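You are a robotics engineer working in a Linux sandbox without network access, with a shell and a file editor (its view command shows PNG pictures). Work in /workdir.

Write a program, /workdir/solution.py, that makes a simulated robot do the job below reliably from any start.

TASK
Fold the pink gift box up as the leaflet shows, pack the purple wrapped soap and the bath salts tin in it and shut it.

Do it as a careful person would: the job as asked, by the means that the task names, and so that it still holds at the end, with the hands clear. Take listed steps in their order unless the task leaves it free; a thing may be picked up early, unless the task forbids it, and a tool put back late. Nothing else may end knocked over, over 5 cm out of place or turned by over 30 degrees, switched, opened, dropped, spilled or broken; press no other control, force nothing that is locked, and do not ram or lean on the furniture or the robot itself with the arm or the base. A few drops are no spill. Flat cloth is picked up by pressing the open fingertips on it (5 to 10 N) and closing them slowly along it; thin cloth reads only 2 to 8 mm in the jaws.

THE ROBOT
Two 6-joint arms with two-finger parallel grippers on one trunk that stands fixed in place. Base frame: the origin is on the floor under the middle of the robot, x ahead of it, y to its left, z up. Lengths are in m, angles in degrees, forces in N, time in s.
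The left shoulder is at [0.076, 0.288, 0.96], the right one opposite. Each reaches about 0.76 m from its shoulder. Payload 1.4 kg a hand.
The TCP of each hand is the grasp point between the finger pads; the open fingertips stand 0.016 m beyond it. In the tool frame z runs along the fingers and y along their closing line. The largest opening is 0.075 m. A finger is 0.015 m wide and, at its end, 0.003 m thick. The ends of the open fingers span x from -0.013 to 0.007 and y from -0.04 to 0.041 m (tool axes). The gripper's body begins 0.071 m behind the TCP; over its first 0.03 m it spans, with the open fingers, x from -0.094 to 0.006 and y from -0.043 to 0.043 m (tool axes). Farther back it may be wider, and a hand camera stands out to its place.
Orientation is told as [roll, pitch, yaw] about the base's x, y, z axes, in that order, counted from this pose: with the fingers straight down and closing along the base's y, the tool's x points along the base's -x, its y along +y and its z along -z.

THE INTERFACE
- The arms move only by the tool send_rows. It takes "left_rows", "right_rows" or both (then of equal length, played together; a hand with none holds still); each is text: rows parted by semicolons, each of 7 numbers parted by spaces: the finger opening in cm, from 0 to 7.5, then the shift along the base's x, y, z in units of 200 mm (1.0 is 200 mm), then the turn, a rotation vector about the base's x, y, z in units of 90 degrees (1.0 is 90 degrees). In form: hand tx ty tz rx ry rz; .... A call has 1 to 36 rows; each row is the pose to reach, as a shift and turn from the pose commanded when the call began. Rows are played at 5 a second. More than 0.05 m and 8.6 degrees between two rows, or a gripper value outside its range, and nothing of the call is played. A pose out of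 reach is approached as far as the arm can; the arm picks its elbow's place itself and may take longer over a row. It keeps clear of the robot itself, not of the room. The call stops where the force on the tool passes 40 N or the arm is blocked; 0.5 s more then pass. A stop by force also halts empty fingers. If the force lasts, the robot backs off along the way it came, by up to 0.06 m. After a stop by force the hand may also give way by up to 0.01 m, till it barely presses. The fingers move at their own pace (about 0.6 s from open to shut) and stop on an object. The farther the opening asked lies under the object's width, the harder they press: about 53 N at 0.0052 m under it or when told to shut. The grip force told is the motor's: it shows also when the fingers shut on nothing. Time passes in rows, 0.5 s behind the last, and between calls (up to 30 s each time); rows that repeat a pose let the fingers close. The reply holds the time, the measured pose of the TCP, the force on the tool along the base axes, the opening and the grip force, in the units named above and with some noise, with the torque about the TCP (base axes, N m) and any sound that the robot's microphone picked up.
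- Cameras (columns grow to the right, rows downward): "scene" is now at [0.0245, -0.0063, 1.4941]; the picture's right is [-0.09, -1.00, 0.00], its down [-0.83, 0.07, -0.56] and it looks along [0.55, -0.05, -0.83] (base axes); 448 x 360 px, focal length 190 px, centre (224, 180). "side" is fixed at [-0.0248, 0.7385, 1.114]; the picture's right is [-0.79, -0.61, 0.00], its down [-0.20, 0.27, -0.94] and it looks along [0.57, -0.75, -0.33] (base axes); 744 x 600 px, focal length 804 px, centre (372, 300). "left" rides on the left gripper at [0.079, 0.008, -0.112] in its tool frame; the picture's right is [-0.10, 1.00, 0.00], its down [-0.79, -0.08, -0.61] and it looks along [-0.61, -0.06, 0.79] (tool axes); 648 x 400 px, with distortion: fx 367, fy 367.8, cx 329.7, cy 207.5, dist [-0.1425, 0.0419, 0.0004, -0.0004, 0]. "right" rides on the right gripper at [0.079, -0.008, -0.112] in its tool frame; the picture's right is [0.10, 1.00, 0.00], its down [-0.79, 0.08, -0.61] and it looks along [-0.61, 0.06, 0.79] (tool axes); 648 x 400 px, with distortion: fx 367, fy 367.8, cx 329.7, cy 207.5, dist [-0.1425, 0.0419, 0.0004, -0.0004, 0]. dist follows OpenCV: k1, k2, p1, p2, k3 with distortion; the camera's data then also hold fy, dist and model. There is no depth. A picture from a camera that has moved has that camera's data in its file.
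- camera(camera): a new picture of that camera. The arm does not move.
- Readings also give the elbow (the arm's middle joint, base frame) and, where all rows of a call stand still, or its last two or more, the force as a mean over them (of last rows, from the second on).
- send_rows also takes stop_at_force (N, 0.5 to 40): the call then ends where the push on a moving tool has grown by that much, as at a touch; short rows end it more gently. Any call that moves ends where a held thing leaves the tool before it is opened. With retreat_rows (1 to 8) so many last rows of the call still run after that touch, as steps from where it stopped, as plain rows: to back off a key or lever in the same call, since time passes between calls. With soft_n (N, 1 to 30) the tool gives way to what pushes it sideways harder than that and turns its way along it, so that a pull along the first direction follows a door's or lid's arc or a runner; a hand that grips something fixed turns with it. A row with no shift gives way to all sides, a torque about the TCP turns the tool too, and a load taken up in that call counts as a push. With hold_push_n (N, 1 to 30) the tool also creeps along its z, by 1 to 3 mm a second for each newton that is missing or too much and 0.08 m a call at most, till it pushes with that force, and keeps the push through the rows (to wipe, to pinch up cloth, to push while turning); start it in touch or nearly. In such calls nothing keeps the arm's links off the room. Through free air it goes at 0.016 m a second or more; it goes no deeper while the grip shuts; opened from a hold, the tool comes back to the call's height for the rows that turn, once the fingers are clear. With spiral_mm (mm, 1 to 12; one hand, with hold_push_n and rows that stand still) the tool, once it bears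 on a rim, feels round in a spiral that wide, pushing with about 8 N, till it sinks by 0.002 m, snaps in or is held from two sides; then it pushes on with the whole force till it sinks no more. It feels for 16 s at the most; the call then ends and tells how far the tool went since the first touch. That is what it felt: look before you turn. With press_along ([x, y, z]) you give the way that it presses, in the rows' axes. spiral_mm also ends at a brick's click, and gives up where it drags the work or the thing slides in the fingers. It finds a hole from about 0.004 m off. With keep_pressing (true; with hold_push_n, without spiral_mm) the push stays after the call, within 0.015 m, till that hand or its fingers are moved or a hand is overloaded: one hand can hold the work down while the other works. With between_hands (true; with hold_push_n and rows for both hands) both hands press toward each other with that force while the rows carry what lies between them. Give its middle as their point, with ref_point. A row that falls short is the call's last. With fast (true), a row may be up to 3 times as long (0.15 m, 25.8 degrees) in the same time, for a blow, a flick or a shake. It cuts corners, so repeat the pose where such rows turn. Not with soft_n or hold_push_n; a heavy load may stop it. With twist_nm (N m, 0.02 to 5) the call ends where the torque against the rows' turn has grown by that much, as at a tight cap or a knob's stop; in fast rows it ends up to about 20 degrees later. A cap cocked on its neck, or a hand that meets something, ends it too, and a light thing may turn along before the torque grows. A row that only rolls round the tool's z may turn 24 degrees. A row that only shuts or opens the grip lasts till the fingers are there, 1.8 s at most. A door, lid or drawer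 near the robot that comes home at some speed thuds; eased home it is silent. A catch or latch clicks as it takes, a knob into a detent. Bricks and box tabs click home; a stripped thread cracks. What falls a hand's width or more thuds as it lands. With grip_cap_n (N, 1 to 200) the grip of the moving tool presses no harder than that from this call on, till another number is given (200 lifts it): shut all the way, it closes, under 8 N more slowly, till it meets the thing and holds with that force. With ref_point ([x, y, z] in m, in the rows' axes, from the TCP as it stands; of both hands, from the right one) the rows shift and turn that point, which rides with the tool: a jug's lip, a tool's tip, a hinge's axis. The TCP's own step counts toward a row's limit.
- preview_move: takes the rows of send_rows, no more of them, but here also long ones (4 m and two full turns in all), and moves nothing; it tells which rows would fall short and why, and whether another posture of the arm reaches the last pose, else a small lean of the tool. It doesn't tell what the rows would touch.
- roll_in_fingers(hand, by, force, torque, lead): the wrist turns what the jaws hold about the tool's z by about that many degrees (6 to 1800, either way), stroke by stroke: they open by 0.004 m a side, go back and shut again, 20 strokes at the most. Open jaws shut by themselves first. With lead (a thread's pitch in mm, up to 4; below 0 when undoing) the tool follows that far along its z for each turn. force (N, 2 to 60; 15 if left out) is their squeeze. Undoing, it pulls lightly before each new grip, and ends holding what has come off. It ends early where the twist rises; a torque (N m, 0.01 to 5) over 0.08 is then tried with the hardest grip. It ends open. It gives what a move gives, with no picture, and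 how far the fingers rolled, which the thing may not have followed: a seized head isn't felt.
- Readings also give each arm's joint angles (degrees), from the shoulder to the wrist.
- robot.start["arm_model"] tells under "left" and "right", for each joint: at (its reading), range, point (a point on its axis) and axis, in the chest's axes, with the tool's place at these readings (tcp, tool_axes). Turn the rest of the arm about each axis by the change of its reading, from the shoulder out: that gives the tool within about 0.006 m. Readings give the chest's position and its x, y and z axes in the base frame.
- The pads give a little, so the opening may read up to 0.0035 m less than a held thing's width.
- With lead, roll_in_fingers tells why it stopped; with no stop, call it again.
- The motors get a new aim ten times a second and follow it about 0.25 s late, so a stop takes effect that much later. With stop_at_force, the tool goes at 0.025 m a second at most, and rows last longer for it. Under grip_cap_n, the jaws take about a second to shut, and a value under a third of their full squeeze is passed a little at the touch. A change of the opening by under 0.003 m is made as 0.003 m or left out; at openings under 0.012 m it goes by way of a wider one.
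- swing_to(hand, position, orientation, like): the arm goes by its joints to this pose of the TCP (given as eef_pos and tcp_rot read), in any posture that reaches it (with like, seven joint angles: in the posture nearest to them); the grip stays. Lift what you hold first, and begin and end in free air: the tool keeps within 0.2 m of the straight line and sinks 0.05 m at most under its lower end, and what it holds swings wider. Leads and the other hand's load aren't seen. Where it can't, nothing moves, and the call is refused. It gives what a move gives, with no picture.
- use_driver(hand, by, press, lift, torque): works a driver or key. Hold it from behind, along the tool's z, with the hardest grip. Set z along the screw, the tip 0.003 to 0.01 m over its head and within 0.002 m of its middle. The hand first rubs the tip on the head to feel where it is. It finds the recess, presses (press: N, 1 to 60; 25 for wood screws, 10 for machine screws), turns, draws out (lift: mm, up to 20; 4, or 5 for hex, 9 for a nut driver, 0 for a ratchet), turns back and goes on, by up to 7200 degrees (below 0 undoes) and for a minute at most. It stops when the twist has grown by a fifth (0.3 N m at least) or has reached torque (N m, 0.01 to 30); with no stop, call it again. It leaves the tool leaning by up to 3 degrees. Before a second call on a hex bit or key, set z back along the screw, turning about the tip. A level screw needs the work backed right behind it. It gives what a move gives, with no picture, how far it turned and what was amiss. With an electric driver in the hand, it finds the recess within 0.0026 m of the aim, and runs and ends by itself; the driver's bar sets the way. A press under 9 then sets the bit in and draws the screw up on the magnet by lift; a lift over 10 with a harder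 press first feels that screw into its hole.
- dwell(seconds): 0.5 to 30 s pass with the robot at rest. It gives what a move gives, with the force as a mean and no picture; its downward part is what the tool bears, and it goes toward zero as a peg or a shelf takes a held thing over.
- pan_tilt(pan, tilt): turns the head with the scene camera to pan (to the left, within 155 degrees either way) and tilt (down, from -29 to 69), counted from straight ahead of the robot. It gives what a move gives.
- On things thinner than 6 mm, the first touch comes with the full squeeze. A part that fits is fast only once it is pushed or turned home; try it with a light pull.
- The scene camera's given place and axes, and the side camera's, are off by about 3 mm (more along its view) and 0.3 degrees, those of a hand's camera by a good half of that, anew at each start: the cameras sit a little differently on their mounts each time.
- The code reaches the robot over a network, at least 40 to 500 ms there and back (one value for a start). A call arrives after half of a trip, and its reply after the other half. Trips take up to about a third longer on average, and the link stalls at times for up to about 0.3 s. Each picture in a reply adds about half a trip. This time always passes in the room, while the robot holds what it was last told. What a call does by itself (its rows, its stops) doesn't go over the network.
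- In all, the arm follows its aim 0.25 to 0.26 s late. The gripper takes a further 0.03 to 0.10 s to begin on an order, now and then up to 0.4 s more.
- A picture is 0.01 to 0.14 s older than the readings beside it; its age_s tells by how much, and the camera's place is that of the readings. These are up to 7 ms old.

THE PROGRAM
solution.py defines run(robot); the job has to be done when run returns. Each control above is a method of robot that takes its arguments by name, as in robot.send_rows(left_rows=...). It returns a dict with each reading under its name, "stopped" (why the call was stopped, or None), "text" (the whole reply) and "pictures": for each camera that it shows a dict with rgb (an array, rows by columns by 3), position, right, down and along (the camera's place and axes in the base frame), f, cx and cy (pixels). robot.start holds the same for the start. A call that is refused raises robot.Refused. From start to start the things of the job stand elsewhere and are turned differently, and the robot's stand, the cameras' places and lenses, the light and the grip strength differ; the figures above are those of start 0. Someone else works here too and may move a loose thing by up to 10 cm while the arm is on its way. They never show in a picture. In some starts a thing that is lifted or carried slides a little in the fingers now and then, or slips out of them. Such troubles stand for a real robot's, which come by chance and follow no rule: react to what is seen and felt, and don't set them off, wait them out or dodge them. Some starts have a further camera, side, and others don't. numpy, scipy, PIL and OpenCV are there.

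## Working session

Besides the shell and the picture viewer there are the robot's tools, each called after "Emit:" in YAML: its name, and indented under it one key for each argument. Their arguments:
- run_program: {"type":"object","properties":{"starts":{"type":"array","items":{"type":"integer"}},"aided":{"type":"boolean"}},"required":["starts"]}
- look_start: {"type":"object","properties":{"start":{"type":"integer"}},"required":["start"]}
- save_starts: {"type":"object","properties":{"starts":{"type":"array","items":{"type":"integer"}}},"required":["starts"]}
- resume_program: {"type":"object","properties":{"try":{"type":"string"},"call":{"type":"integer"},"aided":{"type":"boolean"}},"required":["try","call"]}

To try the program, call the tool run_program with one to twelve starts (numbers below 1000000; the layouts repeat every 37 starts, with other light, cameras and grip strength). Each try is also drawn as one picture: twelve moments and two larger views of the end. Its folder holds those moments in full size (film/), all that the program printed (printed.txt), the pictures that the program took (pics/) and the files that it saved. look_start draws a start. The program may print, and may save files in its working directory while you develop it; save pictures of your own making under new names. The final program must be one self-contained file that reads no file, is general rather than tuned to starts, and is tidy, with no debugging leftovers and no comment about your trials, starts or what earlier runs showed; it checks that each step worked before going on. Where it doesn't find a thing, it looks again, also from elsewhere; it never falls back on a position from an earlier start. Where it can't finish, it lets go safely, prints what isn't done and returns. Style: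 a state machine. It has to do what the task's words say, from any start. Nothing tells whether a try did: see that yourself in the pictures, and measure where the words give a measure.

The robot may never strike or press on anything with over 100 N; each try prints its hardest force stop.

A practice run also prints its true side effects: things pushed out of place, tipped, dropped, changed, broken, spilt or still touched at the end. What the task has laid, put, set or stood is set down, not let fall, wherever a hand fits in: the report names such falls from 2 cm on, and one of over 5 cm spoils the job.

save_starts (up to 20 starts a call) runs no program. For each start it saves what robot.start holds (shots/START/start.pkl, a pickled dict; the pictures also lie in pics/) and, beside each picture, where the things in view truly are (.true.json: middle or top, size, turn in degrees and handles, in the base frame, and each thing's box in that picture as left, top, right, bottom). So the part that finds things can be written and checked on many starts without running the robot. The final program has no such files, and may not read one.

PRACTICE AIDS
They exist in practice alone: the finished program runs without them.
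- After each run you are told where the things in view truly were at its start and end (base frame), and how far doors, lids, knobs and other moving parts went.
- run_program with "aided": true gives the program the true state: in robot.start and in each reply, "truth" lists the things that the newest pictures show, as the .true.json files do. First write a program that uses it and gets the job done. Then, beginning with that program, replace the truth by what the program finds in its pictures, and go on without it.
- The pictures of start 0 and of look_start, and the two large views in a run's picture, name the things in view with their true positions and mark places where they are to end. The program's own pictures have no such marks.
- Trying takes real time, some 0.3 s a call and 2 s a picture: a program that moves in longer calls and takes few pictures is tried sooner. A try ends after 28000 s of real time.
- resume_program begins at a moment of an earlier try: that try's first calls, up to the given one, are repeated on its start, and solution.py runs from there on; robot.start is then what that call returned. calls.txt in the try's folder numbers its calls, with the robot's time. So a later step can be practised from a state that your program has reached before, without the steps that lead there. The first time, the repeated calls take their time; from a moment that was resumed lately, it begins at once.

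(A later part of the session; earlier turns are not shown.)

```bash
cd /workdir; cat src/60_bench.py src/20_card.py
```

```text
# ---------------------------------------------------------------- keeping track of the box

WOBBLE = 0.002, 0.5
RANGES = {name: (-6, 120) for name in PANELS}


def convincing(fit):
    return fit.count > 50 and fit.share > 0.6 and not fit.missed


class Bench:
    """The workplace: the arms, the furniture, the box as it was last seen, and the looking that keeps them known."""

    def __init__(self, rig):
        self.rig, self.arms, self.planner = rig, rig.arms, None
        self.box, self.gifts = Box(np.eye(4)), gifts()
        # Hinges that rest on the table or are locked, and the ranges of those that were moved since the last look.
        self.fixed, self.unsure, self.guesses = dict(self.box.angle), {}, []
        self.pressed, self.hunted, self.latest, self.strokes = 0, None, self.arms['left'], []
        self.random = np.random.default_rng(0)

    def survey(self, pan):
        """Finds the furniture and the box with the head's camera."""
        self.rig.call('pan_tilt', pan=pan, tilt=57)
        view = self.rig.picture()
        table, sure_of_table = find_table(view)
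        leaflet, sure_of_leaflet = find_leaflet(view, table)
        view.hide(leaflet_corners(leaflet), 1)
        tray, sure_of_tray = find_tray(view, table)
        angle, states = self.box.angle, [self.box, *self.guesses[:2]]
        if angle['base'] + angle['back wall'] > 20:
            states.insert(1, self.box.bent({'base': angle['back wall'], 'back wall': angle['base']}))
        fit, state = max(((find_box(view, state, table), state) for state in states), key=lambda pair: pair[0].score)
        if min(sure_of_table, sure_of_leaflet, sure_of_tray) > 0.4:
            self.planner = Planner(self.rig, table, leaflet, tray)
            self.planner.things.update({gift.name: gift.block(gift.place) for gift in self.gifts if gift.place is not None and gift.spot is None})
        if not self.planner or fit.count < 40 or fit.share < 0.4:
            raise Setback('the table, the leaflet, the tray or the box is not to be seen')
        self.guesses = [other for other in states + self.guesses[2:12] if other is not state]
        self.adopt(state.at(fit.box.place))

    def adopt(self, box):
        """Takes this for the state of the box. Of its base and its back wall, one lies on the table."""
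        down, up = sorted(('base', 'back wall'), key=box.angle.get)
        self.fixed[down] = 0
        if box.angle[up] > 12:
            self.fixed.pop(up, None)
        self.box = box.bent(self.fixed)

    def boxes(self):
        """The states of the box that a hand must keep clear of."""
        return [self.box, *(guess.at(self.box.place) for guess in self.guesses[:1])]

    def travel(self, arm, pose, opening=None):
        """Takes an arm through free air to a pose. The fingers move only there, lest they catch the card."""
        arm.chain, arm.contact, self.latest = arm.calibrated or arm.chain, TIP, arm
        opening = arm.opening if opening is None else opening
        path = self.planner.path(arm, pose, max(opening, arm.width()), self.boxes())
        keys = [Key(pose, push=NONE) for pose in arm.chain.poses(path)]
        if arm.load is not None:
            return arm.go(*keys, step=0.02, carrying=True)
        if abs(opening - arm.opening) > 0.001:
            keys += [Key(opening=opening)] * 3
        arm.go(*keys, step=0.04, turn_step=7.5, grip_cap_n=200)
        if opening < 0.001 and arm.width() > 0.0015:
            arm.withdraw()
            raise Setback('the fingers have caught on something')
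        if (arm.adrift or np.linalg.norm(arm.miss()) > 0.015) and self.planner.free_room(arm, arm.goal[None], opening, self.boxes())[0] > 0.8:
            arm.swing(pose)

    def park(self, *arms):
        for arm in arms:
            if steps_in(gap(arm.aim(), HOME[arm.hand]), 0.03, 10) > 1:
                self.travel(arm, HOME[arm.hand])

    def release(self):
        """Sets down what a hand carries, and backs both hands away from the card, the one that holds it last."""
        for arm in (self.latest, self.other(self.latest)):
            with contextlib.suppress(Setback):
                if arm.load is not None and arm.width() > 0.03:
                    arm.go(raised(arm.aim(), TABLE + 0.006 - apply(arm.aim(), arm.load.grid())[:, 2].min()), step=0.005, stop_at_force=8)
            arm.load = None
            if self.planner and (arm.push.any() or self.planner.free_room(arm, arm.joints()[None], arm.width(), self.boxes())[0] < 1):
                arm.withdraw()

    def clear_hands(self):
        for arm in self.arms.values():
            with contextlib.suppress(Setback):
                self.park(arm)

    def locked(self):
        """Whether the front wall stands and both its tabs have clicked, or it has borne pressing thrice. It then holds the sides too."""
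        if self.box.angle['front wall'] < 80:
            self.rig.clicks = self.pressed = 0
        if self.rig.clicks + self.pressed < 3 or not self.pressed:
            return False
        self.fixed.update(zip(FRONT, (89.5, 86, 93)), **dict.fromkeys(FRONT_EARS, 90), **dict.fromkeys(SIDES, 89))
        self.box = self.box.bent(self.fixed)
        return True

    def holds(self, gift):
        x, y, _ = np.abs(apply(inv(self.box.place), gift.place[:3, 3]))
        return x < 0.06 and y < 0.045

    def find(self, gift):
        """Looks for a gift, each time from where the likeliest of the places not yet seen show best."""
        def near(place, spread):
            return np.exp(-np.sum((spots - place[:3, 3])[:, :2] ** 2, 1) / (2 * spread ** 2)) * (0.03 / spread) ** 2

        things, self.hunted = self.planner.things, gift
        things.pop(gift.name, None)
        spots = apply(self.planner.edge, patch(np.arange(0.02, 0.48, 0.025), np.arange(-0.6, 0.6, 0.025))) + 0.023 * EZ
        odds = near(things['tray'].pose, 0.045) + 0.2 * near(things['tray'].pose, 0.12) + 0.1 * near(self.box.place, 0.15) + 0.001
        if gift.place is not None:
            odds += 5 * near(gift.place, 0.015) + near(gift.place, 0.06) + near(self.box.place, 0.04)
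        gift.place = gift.spot = None
        for _ in range(16):
            spot, likely = spots[odds.argmax()], np.argsort(-odds)[:60]
            plans = [view for arm in self.arms.values() if arm.calibrated for view in self.viewpoints(arm, spot, 0.2, 0.34, 20)]
            if not plans:
                odds *= 1 - 0.4 * near(shift(spot), 0.03)
                continue
            view = self.take(max(plans, key=lambda view: 3 * np.average(self.shows(view, spots[likely]), weights=odds[likely])
                                 - 0.12 * view.distance))
            odds *= 1 - 0.9 * self.shows(view, spots)
            found = gift.find([view], spot, 0.25)
            if found is not None and gift.place is None and self.shows(view, found[None, :3, 3])[0] < 0.5:
                gift.place, odds = found, odds + 5 * odds.max() * near(found, 0.015)
            elif found is not None:
                gift.place, self.hunted = found, None
                if self.holds(gift):
                    gift.spot = apply(inv(self.box.place), found[:3, 3])
                else:
                    things[gift.name] = gift.block(found)
                return
        gift.place = None
        raise Setback(f'the {gift.name} is not to be seen')

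    def shows(self, view, spots):
        """How well a view would show a gift at each of these spots: from 0 to 1."""
        pixels, depth = view.project(spots[:, None] + ring(0.04, 10))
        unhidden = self.box.cast(view.pose[:3, 3], view.rays(pixels.reshape(-1, 2)))[0].reshape(depth.shape) * depth < 1
        rays = view.pose[:3, 3] - spots
        steep = np.clip(0.3 + rays[:, 2] / np.linalg.norm(rays, axis=1), 0, 1)
        return np.mean(view.read(view.clear, pixels) * unhidden * (depth > 0.05), 1) ** 3 * steep

    def other(self, arm):
        return self.arms[OTHER[arm.hand]]

    def hinges(self, free=3.0):
        """How far each hinge may be from the angle that it is believed to have."""
        return {name: 8.0 if name in self.unsure else 0.7 if name in self.fixed else free for name in PANELS}

    def expect(self, angles, *guesses, low=-30, high=30):
        """Notes the angles that hinges should have after a step, and others that they may have if it failed."""
        for name, angle in angles.items():
            self.fixed.pop(name, None)
            self.unsure[name] = max(min(angle + low, self.box.angle[name] - 6), -6), angle + high
        self.box, self.guesses = self.box.bent(angles), [self.box.bent(guess) for guess in guesses]

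    def doubt(self, names):
        """Has the next look measure anew the hinges that carry these panels, unless they are fixed."""
        carriers = [name for name in PANELS if family(name) & set(names) and name not in self.fixed]
        self.expect({name: self.box.angle[name] for name in carriers})

    def approach(self, arm, pose, opening):
        """Brings a hand near the card, makes sure that the card is still there, and corrects the arm by what it sees."""
        self.travel(arm, pose, opening)
        self.glance(arm)

    def glance(self, arm):
        """An arm that twice running fails to see the box where it should is calibrated anew."""
        view = arm.picture()
        fit = refine([view], self.box, 0.0015, self.hinges(1.5), WOBBLE)
        if fit.share < 0.65:
            wider = refine([view], self.box, 0.0015, self.hinges(1.5), (0.01, 1.5), (40, 28, 18, 10, 5, 3))
            fit = wider if wider.share > 0.65 and wider.count > 30 else fit
        arm.misses = arm.misses + 1 if fit.expected > 40 and fit.share < 0.45 else 0
        if arm.misses:
            if arm.misses % 2 == 0:
                arm.calibrated = None
            self.doubt(fit.missed)
            raise Setback('the box is not as it was')
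        arm.chain = arm.chain.adjusted(0, fit.views[0].pose @ inv(view.pose))
        self.box = fit.box.bent(self.fixed)

    def viewpoints(self, arm, target, near=0.17, far=0.32, count=40):
        """Postures in free air from which the arm's camera sees a point, and the views from them."""
        draw, n = self.random.uniform, 30 * count
        lean = np.radians(draw(0, 45, n)) * way(draw(0, 360, n))
        R = (Rotation.from_rotvec(np.c_[lean.real, lean.imag, np.zeros(n)]) * Rotation.from_rotvec(draw(0, 2 * np.pi, (n, 1)) * EZ)).as_matrix() @ DOWN
        spot = apply(arm.lens, np.c_[draw(-0.35, 0.35, n), draw(-0.35, -0.05, n), np.ones(n)] * draw(near, far, (n, 1)))
        poses = np.tile(np.eye(4), (n, 1, 1))
        poses[:, :3, :3], poses[:, :3, 3] = R, target - np.einsum('nij,nj->ni', R, spot)
        joints, ease = arm.chain.ease(poses)
        joints = joints[(ease > 0.5) & (poses[:, 2, 3] > TABLE + 0.09)][:3 * count]
        if len(joints):
            joints = joints[self.planner.free_room(arm, joints, 0.075, self.boxes()) > 1.2][:count]
        return [self.view_from(arm, posture) for posture in joints]

    @staticmethod
    def view_from(arm, joints):
        view = copy.copy(arm.sight)
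        view.arm, view.joints, view.pose = arm, joints, arm.chain.poses(joints)[0] @ arm.lens
        view.distance = np.abs(joints - arm.goal) @ [1, 1, 1, 0.5, 0.5, 0.3]
        return view

    def take(self, plan):
        """Takes the picture that a planned view stands for."""
        if plan.distance > 0.01:
            self.travel(plan.arm, plan.arm.chain.poses(plan.joints)[0], 0.0)
        return plan.arm.picture()

    def calibrate(self, arm):
        """Fits the offsets of an arm's joints, its place and its camera's mount to pictures of the box."""
        self.park(self.other(arm))
        seen, tried, values = [], [], np.zeros(18)
        for _ in range(40):
            target = self.box.rim[self.random.integers(len(RIM.point))] * 0.4 + self.box.rim.mean(0) * 0.6
            plans = self.viewpoints(arm, target, *((0.17, 0.32) if seen else (0.27, 0.38)))
            if not plans or len(tried) == 14:
                continue
            plan = max(plans, key=lambda view: min(len(view.edges(self.box, 3).depth), 45 if seen else 999) / 30 - 0.15 * view.distance
                       + min((np.linalg.norm((view.joints - joints) * [2, 2, 2, 1, 1, 0.5]) for joints in tried), default=0))
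            tried.append(plan.joints)
            fit = self.register(self.take(plan), 0.03 if len(seen) > 1 else 0.07)
            if fit.count > 50 and fit.share > 0.65:
                seen.append(fit)
                values, misfits = fit_arm(arm, seen, values, self.box.place[:3, 3])
                if np.sum(misfits < 3) >= 8:
                    arm.calibrated = arm.chain
                    return
        arm.chain, arm.lens = arm.nominal, arm.mount
        raise Setback(f'the {arm.hand} arm could not be calibrated')

    def register(self, view, reach):
        """Fits the pose of a view that may be far off to the box."""
        found = copy.copy(view)
        found.pose = self.box.place @ inv(relocate([view], self.box, reach, 12).place) @ view.pose
        fits = [refine([start], self.box, 1e-5, self.hinges(1.0), (0.02, 4), (30, 20, 12, 8, 5, 3)) for start in (view, found)]
        return max(fits, key=lambda fit: fit.score)

    def look(self):
        """Takes pictures, each from where it tells the most, till the box is known again."""
        arms, views, known = [arm for arm in self.arms.values() if arm.calibrated], [], 0
        for arm in arms:
            arm.chain = arm.calibrated
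        wanted = np.r_[0.001, 0.001, 0.007, np.radians([1.5 if name in self.unsure else 4 for name in PANELS])]
        prior = np.diag(spreads(0.02, self.hinges(), WOBBLE)[:OWN] ** -2.0)
        for attempt in range(6):
            panels = [PANELS.index(name) for name in self.unsure or PANELS]
            moved = np.isin(RIM.panel, panels)
            plans = [self.view_from(arm, arm.goal) for arm in arms if not views]
            plans += [view for arm in arms for view in self.viewpoints(arm, self.box.rim[moved].mean(0) * 0.6 + self.box.rim.mean(0) * 0.4, count=20)]
            if not plans:
                continue
            gains = [foreseen(view, self.box, WOBBLE) for view in plans]
            doubts = [np.sqrt(np.diag(np.linalg.inv(prior + known + gain))) for gain, _ in gains]
            worth = [np.log(min(count, 130) + 1) - np.log(np.maximum(doubt / wanted, 1)).sum() - 0.12 * view.distance - 0.3 * (view.distance > 0.01)
                     + sum(0.5 * np.log(min(np.isin(view.edges(guess, 3).panel, panels).sum(), 25) + 1) for guess in self.boxes()[1:])
                     for view, doubt, (_, count) in zip(plans, doubts, gains)]
            views = views[-3:] + [self.take(plans[np.argmax(worth)])]
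            known = known * 0.7 + gains[np.argmax(worth)][0]
            fit = self.explain(views)
            if fit.count > 50 and fit.share > 0.6:
                surprises = {name: RANGES[name] for name in set(PANELS) - {*self.unsure, *self.fixed, 'base'}
                             if abs(fit.box.angle[name] - self.box.angle[name]) > 12}
                self.unsure.update(surprises)
                self.adopt(fit.box)
                settled = not surprises and all(fit.doubt[name] < 2.5 for name in self.unsure)
                if (convincing(fit) or attempt > 2) and (settled or attempt > 1):
                    self.unsure, self.guesses = {}, []
                    return
        raise Setback('the box is lost')

    def explain(self, views):
        """The state of the box that agrees best with the views."""
        def polished(box, slide=0.005):
            return refine(views, box, slide, self.hinges(), WOBBLE)

        def scanned(fit, ranges):
            box = fit.box
            for name in PANELS:
                if name in ranges:
                    box = scan(fit.views, box, name, *ranges[name])
            return max(fit, polished(box), key=lambda fit: fit.score)

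        best, moving = polished(self.box), set().union(*map(family, self.unsure)) if len(self.unsure) < 3 else ()
        guesses = sorted(self.guesses, key=lambda guess: -sum(view.agreement(guess.at(best.box.place)) for view in best.views))
        for reach, swing in ((0, 0), (0.03, 12), (0.13, 45)):
            for box in [self.box, *(guess.at(self.box.place) for guess in guesses[:3])]:
                fit = scanned(polished(relocate(views, box, reach, swing, skip=moving) if reach else box), self.unsure)
                best = max(best, fit, key=lambda fit: fit.score)
            if best.missed and best.share > 0.5:
                best = scanned(best, {name: RANGES[name] for name in best.missed if name not in ('base', 'wall top', *self.fixed)})
            if convincing(best):
                break
        return best


def fit_arm(arm, fits, values, centre):
    """Sets the arm's calibration by the fitted poses of its views; gives the values and each view's misfit."""
    def use(x):
        arm.chain = arm.nominal.adjusted(x[:6], shift(x[12:15]) @ about(centre, x[15:]))
        arm.lens = frame(turn(x[9:12]), x[6:9]) @ arm.mount

    def misfits(x):
        use(x)
        return np.einsum('nij,nj->ni', weights, [gap(fit.views[0].pose, pose) for fit, pose in zip(fits, arm.chain.poses(joints) @ arm.lens)])

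    joints, prior = np.array([fit.views[0].joints for fit in fits]), np.repeat([0.05, 0.05, 0.002, 0.005, 0.012, 0.015], 3)
    unmodelled = np.diag(np.repeat([0.0008, 0.003], 3) ** 2)
    weights = np.array([np.linalg.inv(np.linalg.cholesky(fit.covariance[OWN:, OWN:] + unmodelled)) for fit in fits])
    values = least_squares(lambda x: np.r_[misfits(x).ravel(), x / prior], values, loss='soft_l1', f_scale=2, x_scale=prior).x
    return values, np.sqrt(np.mean(misfits(values) ** 2, 1))
# ---------------------------------------------------------------- the card

def mirrored(points):
    return [(-x, y) for x, y in reversed(points)]


def both_halves(points):
    return points + mirrored(points)


def layout():
    """Per panel: parent, a point of its crease, the way out from there and its outline, in the flat blank.

    The origin is the middle of the base; the lid lies toward +y. The base and the back wall both turn
    on their common crease, which always rests on the table.
    """
    panels = {
        'base': (None, (0, 71.5), (0, -1), both_halves([(81.5, -71.5), (81.5, 71.5)])),
        'front wall': ('base', (0, -71.5), (0, -1), both_halves([(81.5, -122.6), (81.5, -71.5)])),
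        'wall top': ('front wall', (0, -122.6), (0, -1), both_halves([(78, -129.3), (78.5, -122.6)])),
        'inner wall': ('wall top', (0, -129.3), (0, -1), both_halves([(76, -178.5), (78, -129.3)])),
        'back wall': (None, (0, 71.5), (0, 1), both_halves([(81, 71.5), (81, 122.7)])),
        'lid': ('back wall', (0, 122.7), (0, 1), both_halves([(77.1, 122.7), (77.1, 255.6)])),
        'flap': ('lid', (0, 255.6), (0, 1), both_halves([(72, 255.6), (61, 298)]))}
    for name, sign in (('right', 1), ('left', -1)):
        own, side = list if sign > 0 else mirrored, name + ' side'
        panels[side] = ('base', (81.5 * sign, 0), (sign, 0),
                        own([(81.5, -68.2), (132.7, -68.2), (132.7, 68.2), (81.5, 68.2)]))
        panels[name + ' front ear'] = (side, (107.8 * sign, -68.2), (0, -1), own(
            [(84.3, -68.2), (84.3, -126.5), (121, -126.5), (131.3, -106.5), (131.3, -68.2)]))
        panels[name + ' back ear'] = (side, (107.8 * sign, 68.2), (0, 1), own(
            [(131.3, 68.2), (131.3, 106), (121, 126.5), (84.3, 126.5), (84.3, 68.2)]))
        panels[name + ' wing'] = ('lid', (77.1 * sign, 205), (sign, 0), own(
            [(77.1, 128.5), (86, 131), (100, 144), (120.5, 176), (120.5, 233), (77.1, 248)]))
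    return panels


LAYOUT = layout()
PANELS = list(LAYOUT)
SIDES = ('left side', 'right side')
FRONT_EARS = ('left front ear', 'right front ear')
BACK_EARS = ('left back ear', 'right back ear')
FRONT = ('front wall', 'wall top', 'inner wall')
WINGS = ('left wing', 'right wing')
HALF_CARD = 1.5


def parent(name):
    return LAYOUT[name][0]


def opposite(side):
    return SIDES[1 - SIDES.index(side)]


def family(name):
    """A panel and all that hang on it."""
    return {name}.union(*(family(k) for k in PANELS if parent(k) == name))


def crease(name):
    """Frame of a crease in the flat blank: x outward, y along the crease, z up."""
    _, point, out, _ = LAYOUT[name]
    out = np.r_[out, 0.0]
    return frame(np.array([out, np.cross(EZ, out), EZ]).T, np.r_[point, 0] * MM)


def bend(degrees):
    return frame(turn(-EY * np.radians(degrees)))


CREASES = {name: crease(name) for name in PANELS}
CARRIES = np.array([[k in family(j) for j in PANELS] for k in PANELS])


def card_shape():
    """Points along the panels' rims, and the planes that bound each panel as a solid."""
    rim = SimpleNamespace(point=[], out=[], panel=[], length=[])
    planes, is_cut = np.zeros((len(PANELS), 8, 4)), np.zeros((len(PANELS), 8), bool)
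    for k, name in enumerate(PANELS):
        corners = np.c_[LAYOUT[name][3], np.zeros(len(LAYOUT[name][3]))] * MM
        creases = [inv(CREASES[j]) for j in PANELS if j == name or parent(j) == name]
        planes[k], planes[k, 1] = (0, 0, 1, HALF_CARD * MM), (0, 0, -1, HALF_CARD * MM)
        for i, (a, b) in enumerate(zip(corners, np.roll(corners, -1, 0))):
            length, out = np.linalg.norm(b - a), np.cross(unit(b - a), EZ)
            planes[k, 2 + i] = np.r_[out, out @ a]
            is_cut[k, 2 + i] = all(np.abs(apply(C, [a, b])[:, 0]).max() > 0.1 * MM for C in creases)
            count = max(1, round(length / 0.007))
            for t in (np.arange(count) + 0.5) / count:
                for values, value in zip(vars(rim).values(), (a + (b - a) * t, out, k, length / count)):
                    values.append(value)
    return SimpleNamespace(**{k: np.array(v) for k, v in vars(rim).items()}), planes, is_cut


RIM, PLANES, IS_CUT = card_shape()


class Box:
    """Where the card lies on the table, and the angles of its hinges."""

    def __init__(self, place, angle=None):
        self.place, self.angle = place, angle or dict.fromkeys(PANELS, 0.0)

    def at(self, place):
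        return Box(place, self.angle)

    def bent(self, angles):
        return Box(self.place, {**self.angle, **angles})

    def frames(self):
        """Per panel, the pose that takes the flat blank's points to where they are."""
        frames = {None: self.place}
        for name, C in CREASES.items():
            frames[name] = frames[parent(name)] @ C @ bend(self.angle[name]) @ inv(C)
        return frames

    def stack(self):
        return np.array([self.frames[name] for name in PANELS])

    def rim(self):
        T = self.stack[RIM.panel]
        return np.einsum('nij,nj->ni', T[:, :3, :3], RIM.point) + T[:, :3, 3]

    def hinge(self, name):
        return self.frames[parent(name)] @ CREASES[name]

    def point(self, x, y, z, name=None):
        return apply(self.frames[name], np.array([x, y, z]) * MM)

    def behind(self, name, x, y, off=0):
        """Middle of the shut fingertips when they stand off mm from a panel's outer face."""
        return self.point(x, y, -4.5 - off, name)

    def block(self, name):
        outline = np.array(LAYOUT[name][3])
        return Block(self.frames[name], np.r_[outline.min(0), -HALF_CARD] * MM, np.r_[outline.max(0), HALF_CARD] * MM)

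    def cast(self, eye, rays):
        """Per ray: the inverse of its length to the card (0 for a miss), and whether it meets a pink face."""
        normals = np.einsum('kij,kpj->kpi', self.stack[:, :3, :3], PLANES[..., :3])
        height = PLANES[..., 3] + np.einsum('kpi,ki->kp', normals, self.stack[:, :3, 3] - eye)
        slopes = (normals / (height + 1e-9)[..., None]).astype(np.float32)
        rays = np.ascontiguousarray(rays.T, np.float32)
        near, pink = np.zeros(rays.shape[1], np.float32), np.zeros(rays.shape[1], bool)
        for slope, facing, cut in zip(slopes, height < 0, IS_CUT):
            s = slope @ rays
            enter = s[facing].min(0, initial=1e3)
            hit = (enter > s[~facing].max(0, initial=0)) & (enter > near)
            near[hit] = enter[hit]
            pink[hit] = s[facing & cut][:, hit].min(0, initial=2e3) > enter[hit]
        return near, pink
```

```bash
cd /workdir; cat src/30_vision.py src/40_motion.py
```

```text
# ---------------------------------------------------------------- fitting the card to pictures

class View:
    """A picture freed of its lens distortion, with the pose that its camera is believed to have."""

    def __init__(self, picture, pose):
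        rgb, self.pose, self.f = picture['rgb'], pose, picture['f']
        centre = np.array([picture['cx'], picture['cy']]) - 0.5
        lens = np.array([[self.f, 0, centre[0]], [0, picture.get('fy', self.f), centre[1]], [0, 0, 1]])
        border = np.array([48, 24]) * ('dist' in picture)
        self.centre, self.size = centre + border, np.array(rgb.shape[1::-1]) + 2 * border
        plain = np.array([[self.f, 0, self.centre[0]], [0, self.f, self.centre[1]], [0, 0, 1]])
        maps = cv2.initUndistortRectifyMap(lens, np.array(picture.get('dist', np.zeros(5)), float), None, plain,
                                           tuple(map(int, self.size)), cv2.CV_32FC1)
        self.rgb = cv2.remap(rgb, *maps, cv2.INTER_LINEAR, borderMode=cv2.BORDER_REPLICATE)
        self.clear = cv2.remap(np.pad(np.ones(np.subtract(rgb.shape[:2], 6), np.uint8), 3), *maps, cv2.INTER_NEAREST)
        r, g, b = self.colours(0.7)
        # Where the light burns the card out it is white, not pink.
        white, dark, purple = np.maximum(b - 205, 0), np.maximum(60 - r, 0), np.maximum(b - r - 20, 0)
        self.pink = np.clip(r + b - 2 * g + 0.8 * white - 0.5 * dark - 6 * purple, -25, 70)

    def colours(self, blur):
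        return cv2.split(cv2.GaussianBlur(self.rgb.astype(np.float32), (0, 0), blur))

    def project(self, points):
        """Pixels and depths."""
        p = apply(inv(self.pose), points)
        return p[..., :2] / np.maximum(p[..., 2:], 0.01) * self.f + self.centre, p[..., 2]

    def rays(self, pixels):
        return np.c_[(pixels - self.centre) / self.f, np.ones(len(pixels))] @ self.pose[:3, :3].T

    def on_level(self, pixels, z):
        rays = self.rays(pixels)
        return self.pose[:3, 3] + rays * ((z - self.pose[2, 3]) / np.minimum(rays[:, 2:], -1e-3))

    @staticmethod
    def read(image, pixels):
        rows = np.asarray(pixels, np.float32).reshape(-1, pixels.shape[-2], 2)
        if not rows.size:
            return np.zeros(pixels.shape[:-1], image.dtype)
        parts = [cv2.remap(image, rows[i:i + 30000], None, cv2.INTER_LINEAR) for i in range(0, len(rows), 30000)]
        return np.concatenate(parts).reshape(pixels.shape[:-1])

    def hide(self, points, margin=5):
        """Leaves out the part of the picture that a convex thing with these points covers."""
        pixels, depth = self.project(points)
        if (depth > 0.02).sum() > 2:
            hull = cv2.convexHull(np.clip(pixels[depth > 0.02], -3000, 3000).astype(np.int32))
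            cv2.fillConvexPoly(self.clear, hull, 0)
            cv2.polylines(self.clear, [hull], True, 0, 2 * margin)

    def edges(self, box, every=1):
        """The rim points at which this view should see pink end, each with the way out of the pink."""
        eye, R = self.pose[:3, 3], box.stack[RIM.panel[::every], :3, :3]
        up, out = np.r_[R[:, :, 2], -R[:, :, 2]], np.tile(np.einsum('nij,nj->ni', R, RIM.out[::every]), (2, 1))
        points = np.tile(box.rim[::every], (2, 1)) + up * HALF_CARD * MM
        pixels, depth = self.project(points)
        facing = np.maximum(np.sum(up * (eye - points), 1), np.sum(out * (eye - points), 1)) > 0
        i = np.flatnonzero(facing & (depth > 0.04) & (self.read(self.clear, pixels) > 0))
        along = self.project(points[i] + MM * np.cross(up[i], out[i]))[0] - pixels[i]
        scale = np.linalg.norm(along, axis=1) + 1e-9
        across = along[:, ::-1] * [1, -1] / scale[:, None]
        near, pink = (v.reshape(4, -1) for v in box.cast(eye, self.rays(np.vstack([pixels[i] + d * across for d in (-1, 1, -6, 6)]))))
        keep = (pink[0] != pink[1]) & (pink[2] != pink[3]) & (near[:2].max(0) * (depth[i] - 0.004) < 1) & (scale * depth[i] > 0.25 * MM * self.f)
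        i, across = i[keep], (across * np.where(pink[:1].T, 1, -1))[keep]
        return SimpleNamespace(point=points[i], pixel=pixels[i], depth=depth[i], across=across,
                               panel=np.tile(RIM.panel[::every], 2)[i],
                               length=np.tile(RIM.length[::every], 2)[i] * scale[keep] * every / MM)

    def steps(self, edges, reach):
        """Offsets across the edges, and by how much the pink drops at each."""
        offsets = np.arange(-reach - 1.5, reach + 1.51, 0.5)
        line = edges.pixel[:, None] + offsets[:, None] * edges.across[:, None]
        along = edges.across[:, None, ::-1] * [1, -1]
        pink = np.mean([self.read(self.pink, line + t * along) for t in (-4, -2, 0, 2, 4)], 0)
        seen = self.read(self.clear, line)
        drop = (pink[:, :-6] + pink[:, 1:-5] - pink[:, 5:-1] - pink[:, 6:]) / 2
        return offsets[3:-3], drop * seen[:, :-6] * seen[:, 6:]

    def odds(self):
        """From -1 where there is no card to 1 where there is."""
        return np.clip((cv2.GaussianBlur(self.pink, (0, 0), 1.2) - 17) / 12, -1, 1) * self.clear

    def agreement(self, box, every=2):
        """Pixels of the card's edges that the picture bears out, less those that it does not, plus pink covered."""
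        edges = self.edges(box, every)
        offsets, drop = self.steps(edges, 2.5)
        found = (np.minimum(drop / 28, 1) * (1 - (offsets / 4) ** 2)).max(1, initial=0)
        grid = np.mgrid[4:self.size[0]:8, 4:self.size[1]:8].reshape(2, -1).T
        grid = grid[self.clear[grid[:, 1], grid[:, 0]] > 0]
        pink = box.cast(self.pose[:3, 3], self.rays(grid))[1]
        return edges.length @ (found - 0.4) + 2.5 * self.odds[grid[pink, 1], grid[pink, 0]].sum()


def search(views, images, points, weights, place, reach, swing, step=0.012, turn_step=8.0):
    """The place near a given one at which the weighted points gather the most of the images."""
    x, y, yaw = *place[:2, 3], heading(place)
    for _ in range(3):
        xs, ys, yaws = (c + np.arange(-np.ceil(r / s), np.ceil(r / s) + 1) * s for c, r, s in (
            (x, np.ravel(reach)[0], step), (y, np.ravel(reach)[-1], step), (yaw, swing, turn_step)))
        spots = np.array([(a, b, 0) for a in xs for b in ys])[:, None]
        scores = np.array([sum(view.read(image, view.project(apply(lying(0, 0, a, place[2, 3]), points) + spots)[0])
                               for view, image in zip(views, images)) @ weights for a in yaws])
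        i, j = np.unravel_index(scores.argmax(), scores.shape)
        x, y, yaw = *spots[j, 0, :2], yaws[i]
        reach, swing, step, turn_step = step, min(swing, turn_step), step / 3, turn_step / 3
    return lying(x, y, yaw, place[2, 3]), scores.max() / np.abs(weights).sum()


def relocate(views, box, reach, swing, steps=(0.01, 6), skip=()):
    """Finds the box, folded as it is, after it has moved."""
    keep = ~np.isin(RIM.panel, [PANELS.index(name) for name in skip])
    inward = np.einsum('nij,nj->ni', box.stack[RIM.panel, :3, :3], RIM.out) * 0.004
    points = apply(inv(box.place), (box.rim - inward)[keep])[::4]
    images = [np.minimum(view.odds, 2 * view.odds) for view in views]
    return box.at(search(views, images, points, np.ones(len(points)), box.place, reach, swing, *steps)[0])


OWN = 3 + len(PANELS)


def sensitivity(view, box, e):
    """How far each edge point moves across its edge (pixels) with the box's place, its hinges and the view's pose."""
    H = np.array([box.hinge(name) for name in PANELS])
    slope = np.c_[e.across * view.f, -np.sum(e.across * (e.pixel - view.centre), 1)] / e.depth[:, None] @ view.pose[:3, :3].T
    moments = np.cross(e.point[:, None] - H[:, :3, 3], slope[:, None])
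    return np.c_[slope[:, :2], np.cross(e.point - box.place[:3, 3], slope)[:, 2],
                 -np.einsum('nki,ki->nk', moments, H[:, :3, 1]) * CARRIES[e.panel],
                 -slope, -np.cross(e.point - view.pose[:3, 3], slope)]


def spreads(slide, hinges, wobble, views=1):
    return np.r_[slide, slide, slide / 0.15, np.radians([hinges[name] for name in PANELS]),
                 np.tile(np.repeat([wobble[0], np.radians(wobble[1])], 3), views)]


def foreseen(view, box, wobble):
    """The information that a view would give on the box's place and hinges, and its number of edge points."""
    J = sensitivity(view, box, view.edges(box, 2))
    N = J.T @ J + np.diag(spreads(np.inf, dict.fromkeys(PANELS, np.inf), wobble) ** -2.0)
    return N[:OWN, :OWN] - N[:OWN, OWN:] @ np.linalg.solve(N[OWN:, OWN:], N[OWN:, :OWN]), 2 * len(J)


def refine(views, box, slide, hinges, wobble, reaches=(14, 8, 5, 3)):
    """Fits the box's place, its hinges and the views' poses to the edges in the views.

    slide (m), hinges (degrees per panel) and wobble (m and degrees) say how far these may be off. The result
    holds the box, corrected copies of the views, how many edge points were found and which panels were not.
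    """
    views, spread = [copy.copy(view) for view in views], spreads(slide, hinges, wobble, len(views))
    prior, total = np.diag(spread ** -2.0), np.zeros(len(spread))
    for reach in reaches:
        rows, drops, panels = [], [], []
        for v, view in enumerate(views):
            e = view.edges(box)
            offsets, drop = view.steps(e, reach)
            J = np.zeros((len(drop), len(spread)))
            J[:, np.r_[:OWN, OWN + 6 * v:OWN + 6 * v + 6]] = sensitivity(view, box, e)
            rows.append(J), drops.append(drop), panels.append(e.panel)
        J, drop, panels, step = np.vstack(rows), np.vstack(drops), np.concatenate(panels), np.zeros(len(spread))
        peak = np.pad((drop[:, 1:-1] >= drop[:, :-2]) & (drop[:, 1:-1] > drop[:, 2:]), ((0, 0), (1, 1)))
        strength, each = peak * np.clip(drop / 25 - 0.25, 0, 1), np.arange(len(drop))
        for window in np.geomspace(reach, max(0.8, reach / 4), 6):
            match = strength / (1 + ((offsets - (J @ step)[:, None]) / window) ** 2) ** 2
            j = np.clip(match.argmax(1), 1, len(offsets) - 2)
            a, b, c = (drop[each, j + d] for d in (-1, 0, 1))
            target = offsets[j] + 0.5 * np.clip(0.5 * (a - c) / np.minimum(a - 2 * b + c, -1e-6), -1, 1)
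            weighted = J.T * match[each, j] / (1.5 * window) ** 2
            normal = weighted @ J + prior
            step = np.linalg.solve(normal, weighted @ target - prior @ total)
        total += step
        box = Box(lying(*box.place[:2, 3] + step[:2], heading(box.place) + np.degrees(step[2])),
                  {name: box.angle[name] + d for name, d in zip(PANELS, np.degrees(step[3:OWN]))})
        for view, d in zip(views, step[OWN:].reshape(-1, 6)):
            view.pose = shift(d[:3]) @ about(view.pose[:3, 3], d[3:]) @ view.pose
    found, covariance = (strength[each, j] > 0.2) & (np.abs(target - J @ step) < 1.5), np.linalg.inv(normal)
    hits, tries = np.bincount(panels, found, len(PANELS)), np.bincount(panels, minlength=len(PANELS))
    return SimpleNamespace(box=box, views=views, count=found.sum(), expected=len(found), covariance=covariance,
                           share=found.sum() / max(len(found), 1), score=sum(view.agreement(box) for view in views),
                           doubt=dict(zip(PANELS, np.degrees(np.sqrt(np.diag(covariance)[3:OWN])))),
                           missed=[name for name, hit, n in zip(PANELS, hits, tries) if hit < 0.45 * n - 3])


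def scan(views, box, name, low, high):
    """The box with one hinge at the angle that agrees best with the views."""
    trials = [box.bent({name: angle}) for angle in np.arange(low, high + 1, 3.0)]
    return max(trials, key=lambda trial: sum(view.agreement(trial) for view in views))


# ---------------------------------------------------------------- moving the arms

HOME = {hand: frame(DOWN, (0.30, y, 0.95)) for hand, y in zip(HANDS, (0.42, -0.42))}

# A point of a move: the tool's pose, the opening (m) and the force (N) to push with. None keeps what was.
Key = collections.namedtuple('Key', 'pose opening push', defaults=(None, None, None))


def camera_pose(picture):
    return frame(square([picture['right'], picture['down'], picture['along']]), picture['position'])


def backed(pose, distance):
    return pose @ shift(-EZ * distance)


def raised(pose, height):
    return shift(EZ * height) @ pose


def tip_gap(A, B):
    return gap(A @ shift(TIP), B @ shift(TIP))


def steps_in(change, step, turn_step):
    return max(np.linalg.norm(change[:3]) / step, np.degrees(np.linalg.norm(change[3:])) / turn_step)


def between(a, b, t):
    """The key that lies at t on the fingertips' straight way from a to b."""
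    d = tip_gap(b.pose, a.pose) * t
    return Key(shift(d[:3]) @ about(apply(a.pose, TIP), d[3:]) @ a.pose, b.opening, a.push + (b.push - a.push) * t)


class Arm:
    """One arm: its calibration, and what it has been told."""

    def __init__(self, rig, hand):
        start = rig.reading
        self.rig, self.hand = rig, hand
        self.nominal = self.chain = Chain(start['arm_model'][hand], np.array(start['chest position']))
        self.calibrated, self.misses = None, 0
        self.mount = self.lens = inv(self.read()) @ camera_pose(start['pictures'][hand])
        self.sight = View(start['pictures'][hand], self.mount)
        self.hide(self.sight, 0.04, np.eye(4))
        # In the tool frame: the point that pushes, and the block that the hand carries.
        self.contact, self.load = TIP, None
        # The pose that the robot was last told, and whether that is known only roughly.
        self.commanded, self.adrift = self.read(), True
        self.stop()

    def stop(self):
        """Takes the place where the arm is for its aim."""
        self.goal, self.opening, self.push, self.lag = self.joints(), min(self.width(), 0.075), NONE, np.zeros(6)

    def read(self):
        return frame(from_rpy(self.rig.reading[self.hand + '_tcp_rot']), self.rig.reading[self.hand + '_eef_pos'])

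    def width(self):
        return max(self.rig.reading[self.hand + '_grip_width'], 0)

    def grip(self):
        return self.rig.reading[self.hand + '_grip_force']

    def joints(self):
        return self.nominal.solve([self.read()])[0][0]

    def pose(self):
        return self.chain.poses(self.joints())[0]

    def aim(self):
        return self.chain.poses(self.goal)[0]

    def miss(self):
        """From where the point of contact is to where it should be."""
        return apply(self.aim(), self.contact) - apply(self.pose(), self.contact)

    def go(self, *keys, **options):
        self.rig.move({self: keys}, **options)

    def swing(self, pose):
        """Goes to a pose in free air, after which the robot's command is known exactly."""
        joints = self.chain.solve([pose])[0][0]
        target = self.nominal.poses(joints)[0]
        self.rig.call('swing_to', hand=self.hand, position=target[:3, 3].tolist(),
                      orientation=to_rpy(target[:3, :3]).tolist(), like=np.insert(np.degrees(joints), 2, 0).tolist())
        self.commanded, self.goal, self.lag, self.adrift = target, joints, np.zeros(6), False

    def withdraw(self):
        """Opens the fingers a little, and backs them out and up as far as the arm can follow."""
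        out, opening = self.nominal.way_out(self.read(), 0.05), min(self.width() + 0.015, 0.075)
        here, out, up = (Key(pose, opening, NONE) for pose in (self.read(), out, self.nominal.way_out(raised(out, 0.04), 0)))
        keys = [here] * 4 + [between(a, b, t) for a, b in ((here, out), (out, up)) for t in np.linspace(0.2, 1, 5)]
        with contextlib.suppress(Setback):
            self.rig.play({self: keys}, False, {'grip_cap_n': 200})
        self.stop()

    def settle(self, tries=2, within=0.0008):
        """Leans each joint against its friction till the tool is at its aim."""
        for _ in range(tries):
            if np.linalg.norm(self.miss()) < within:
                break
            joints = self.joints()
            error, lead = self.goal - joints, self.nominal.solve([self.commanded])[0][0] - joints
            size = np.where(error * lead > 0, np.clip(np.abs(lead), 0.6 * LAG, 2 * LAG), 0.8 * LAG)
            self.lag = np.where(np.abs(error) > np.radians(0.04), np.sign(error) * size, 0.5 * lead)
            self.go(Key())

    def lead(self, joints, key):
        """By how much the joints must be sent on to push as a key says, or as hard as the robot lets them."""
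        (lead,), (far,) = self.chain.yields(joints, key.push, self.contact)
        return lead * min(1, MOST_LEAD / far)

    def commands(self, keys):
        """What to tell the robot so that the tool passes these keys and pushes as they say."""
        path, short = self.chain.solve([key.pose for key in keys])
        beyond = np.abs(np.clip(path, self.chain.low, self.chain.high) - path)
        if short.max() > 0.015 or beyond.max() > 0.2 or np.abs(np.diff(np.r_[[self.goal], path], axis=0)).max() > 0.7:
            raise Setback(f'the {self.hand} arm cannot follow')
        leads = []
        for joints, key in zip(path, keys):
            change = joints - self.goal
            self.lag = np.where(np.abs(change) > 1e-4, np.clip(self.lag + 3 * change, -LAG, LAG), self.lag)
            self.goal, self.opening, self.push = joints, key.opening, key.push
            leads.append(self.lag + (self.lead(joints, key) if key.push.any() else 0))
        poses = self.nominal.poses(np.clip(path + leads, self.chain.low + 0.03, self.chain.high - 0.03))
        return [Key(pose, key.opening, NONE) for pose, key in zip(poses, keys)]

    def hide(self, view, opening, tool):
        for part in hand_parts(round(opening, 3))[:3]:
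            view.hide(apply(tool, part))

    def hide_whole(self, view):
        joints = self.joints()
        for part in hand_parts(round(self.width(), 3)):
            view.hide(apply(self.pose(), part), 8)
        places = [apply(T[0], p) for T, p in zip(self.chain.links(joints), self.chain.point)]
        ball = np.r_[np.eye(3), -np.eye(3)] * 0.05
        for a, b in zip(places[1:], places[2:]):
            view.hide(np.r_[a + ball, b + ball], 2)

    def picture(self):
        picture = self.rig.call('camera', camera=self.hand)['pictures'][self.hand]
        joints = self.nominal.solve([camera_pose(picture) @ inv(self.mount)])[0][0]
        tool = self.chain.poses(joints)[0]
        view = View(picture, tool @ self.lens)
        view.joints = joints
        self.hide(view, self.width(), tool)
        view.hide(SHELF.grid(12))
        self.rig.arms[OTHER[self.hand]].hide_whole(view)
        return view


class Rig:
    """The robot, with its newest readings and a count of the clicks that it has heard."""

    def __init__(self, robot):
        self.robot, self.reading, self.clicks = robot, robot.start, 0
        self.arms = {hand: Arm(self, hand) for hand in HANDS}

    def call(self, name, **arguments):
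        try:
            reply = getattr(self.robot, name)(**arguments)
        except self.robot.Refused as refusal:
            raise Setback(f'{name} was refused: {refusal}') from None
        if 'left_eef_pos' in reply:
            self.reading = reply
        self.clicks += ' '.join(re.findall('heard:.*', reply['text'])).count('click')
        return reply

    def wait(self, seconds):
        self.call('dwell', seconds=seconds)

    def picture(self):
        picture = self.call('camera', camera='scene')['pictures']['scene']
        view = View(picture, camera_pose(picture))
        for arm in self.arms.values():
            arm.hide_whole(view)
        return view

    def move(self, keys, step=0.03, turn_step=6.0, hold=0, carrying=False, **options):
        """Takes one or both arms through their keys, in rows of at most step (m) and turn_step (degrees)."""
        now = {arm: Key(arm.aim(), arm.opening, arm.push) for arm in keys}
        paths = {arm: [] for arm in keys}
        for stage in zip(*keys.values()):
            stage = [key if isinstance(key, Key) else Key(key) for key in stage]
            then = {arm: Key(*(old if new is None else new for old, new in zip(now[arm], key)))
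                    for arm, key in zip(keys, stage)}
            count = int(max(max(steps_in(tip_gap(then[arm].pose, now[arm].pose), step, turn_step),
                                np.linalg.norm(then[arm].push - now[arm].push) / 3) for arm in keys)) + 1
            for arm in keys:
                paths[arm] += [between(now[arm], then[arm], (i + 1) / count) for i in range(count)]
            now = then
        try:
            self.play({arm: arm.commands(path + path[-1:] * hold) for arm, path in paths.items()}, carrying, options)
        except Setback:
            for arm in keys:
                arm.stop()
            raise

    def play(self, commands, carrying, options):
        queue = collections.deque(zip(*commands.values()))
        while queue:
            rows, last = [], [Key(arm.commanded, None, NONE) for arm in commands]
            while queue and len(rows) < 36:
                if max(steps_in(gap(b.pose, a.pose), 0.049, 8.5) for a, b in zip(last, queue[0])) > 1:
                    queue.appendleft([between(a, b, 0.5) for a, b in zip(last, queue[0])])
                else:
                    last = queue.popleft()
                    rows.append(last)
            text = {}
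            for arm, column in zip(commands, zip(*rows)):
                numbers = [(np.clip(key.opening * 100, 0, 7.5), *gap(key.pose, arm.commanded) / np.repeat([0.2, np.pi / 2], 3))
                           for key in column]
                text[arm.hand + '_rows'] = '; '.join(' '.join(f'{x:.5f}' for x in row) for row in numbers)
            reply = self.call('send_rows', **text, **options)
            stopped = reply['stopped']
            for arm, key in zip(commands, last):
                arm.commanded = key.pose
                arm.adrift |= 'out of reach' in reply['text']
            if stopped:
                self.resume(commands)
                if carrying or 'left the tool' not in stopped:
                    raise Setback(stopped.split(';')[0])
                queue.extendleft(rows[max(int(re.search(r'row (\d+)', stopped)[1]) - 1, 0):][::-1])

    def resume(self, moving):
        """A stop makes both arms forget their commands. One that was only holding is given its own back."""
        holding = {arm: [Key(arm.commanded, arm.opening, NONE)] * 2 for arm in self.arms.values() if arm not in moving and arm.push.any()}
        for arm in self.arms.values():
            arm.commanded, arm.adrift = arm.read(), True
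        if holding:
            self.play(holding, False, {})
```

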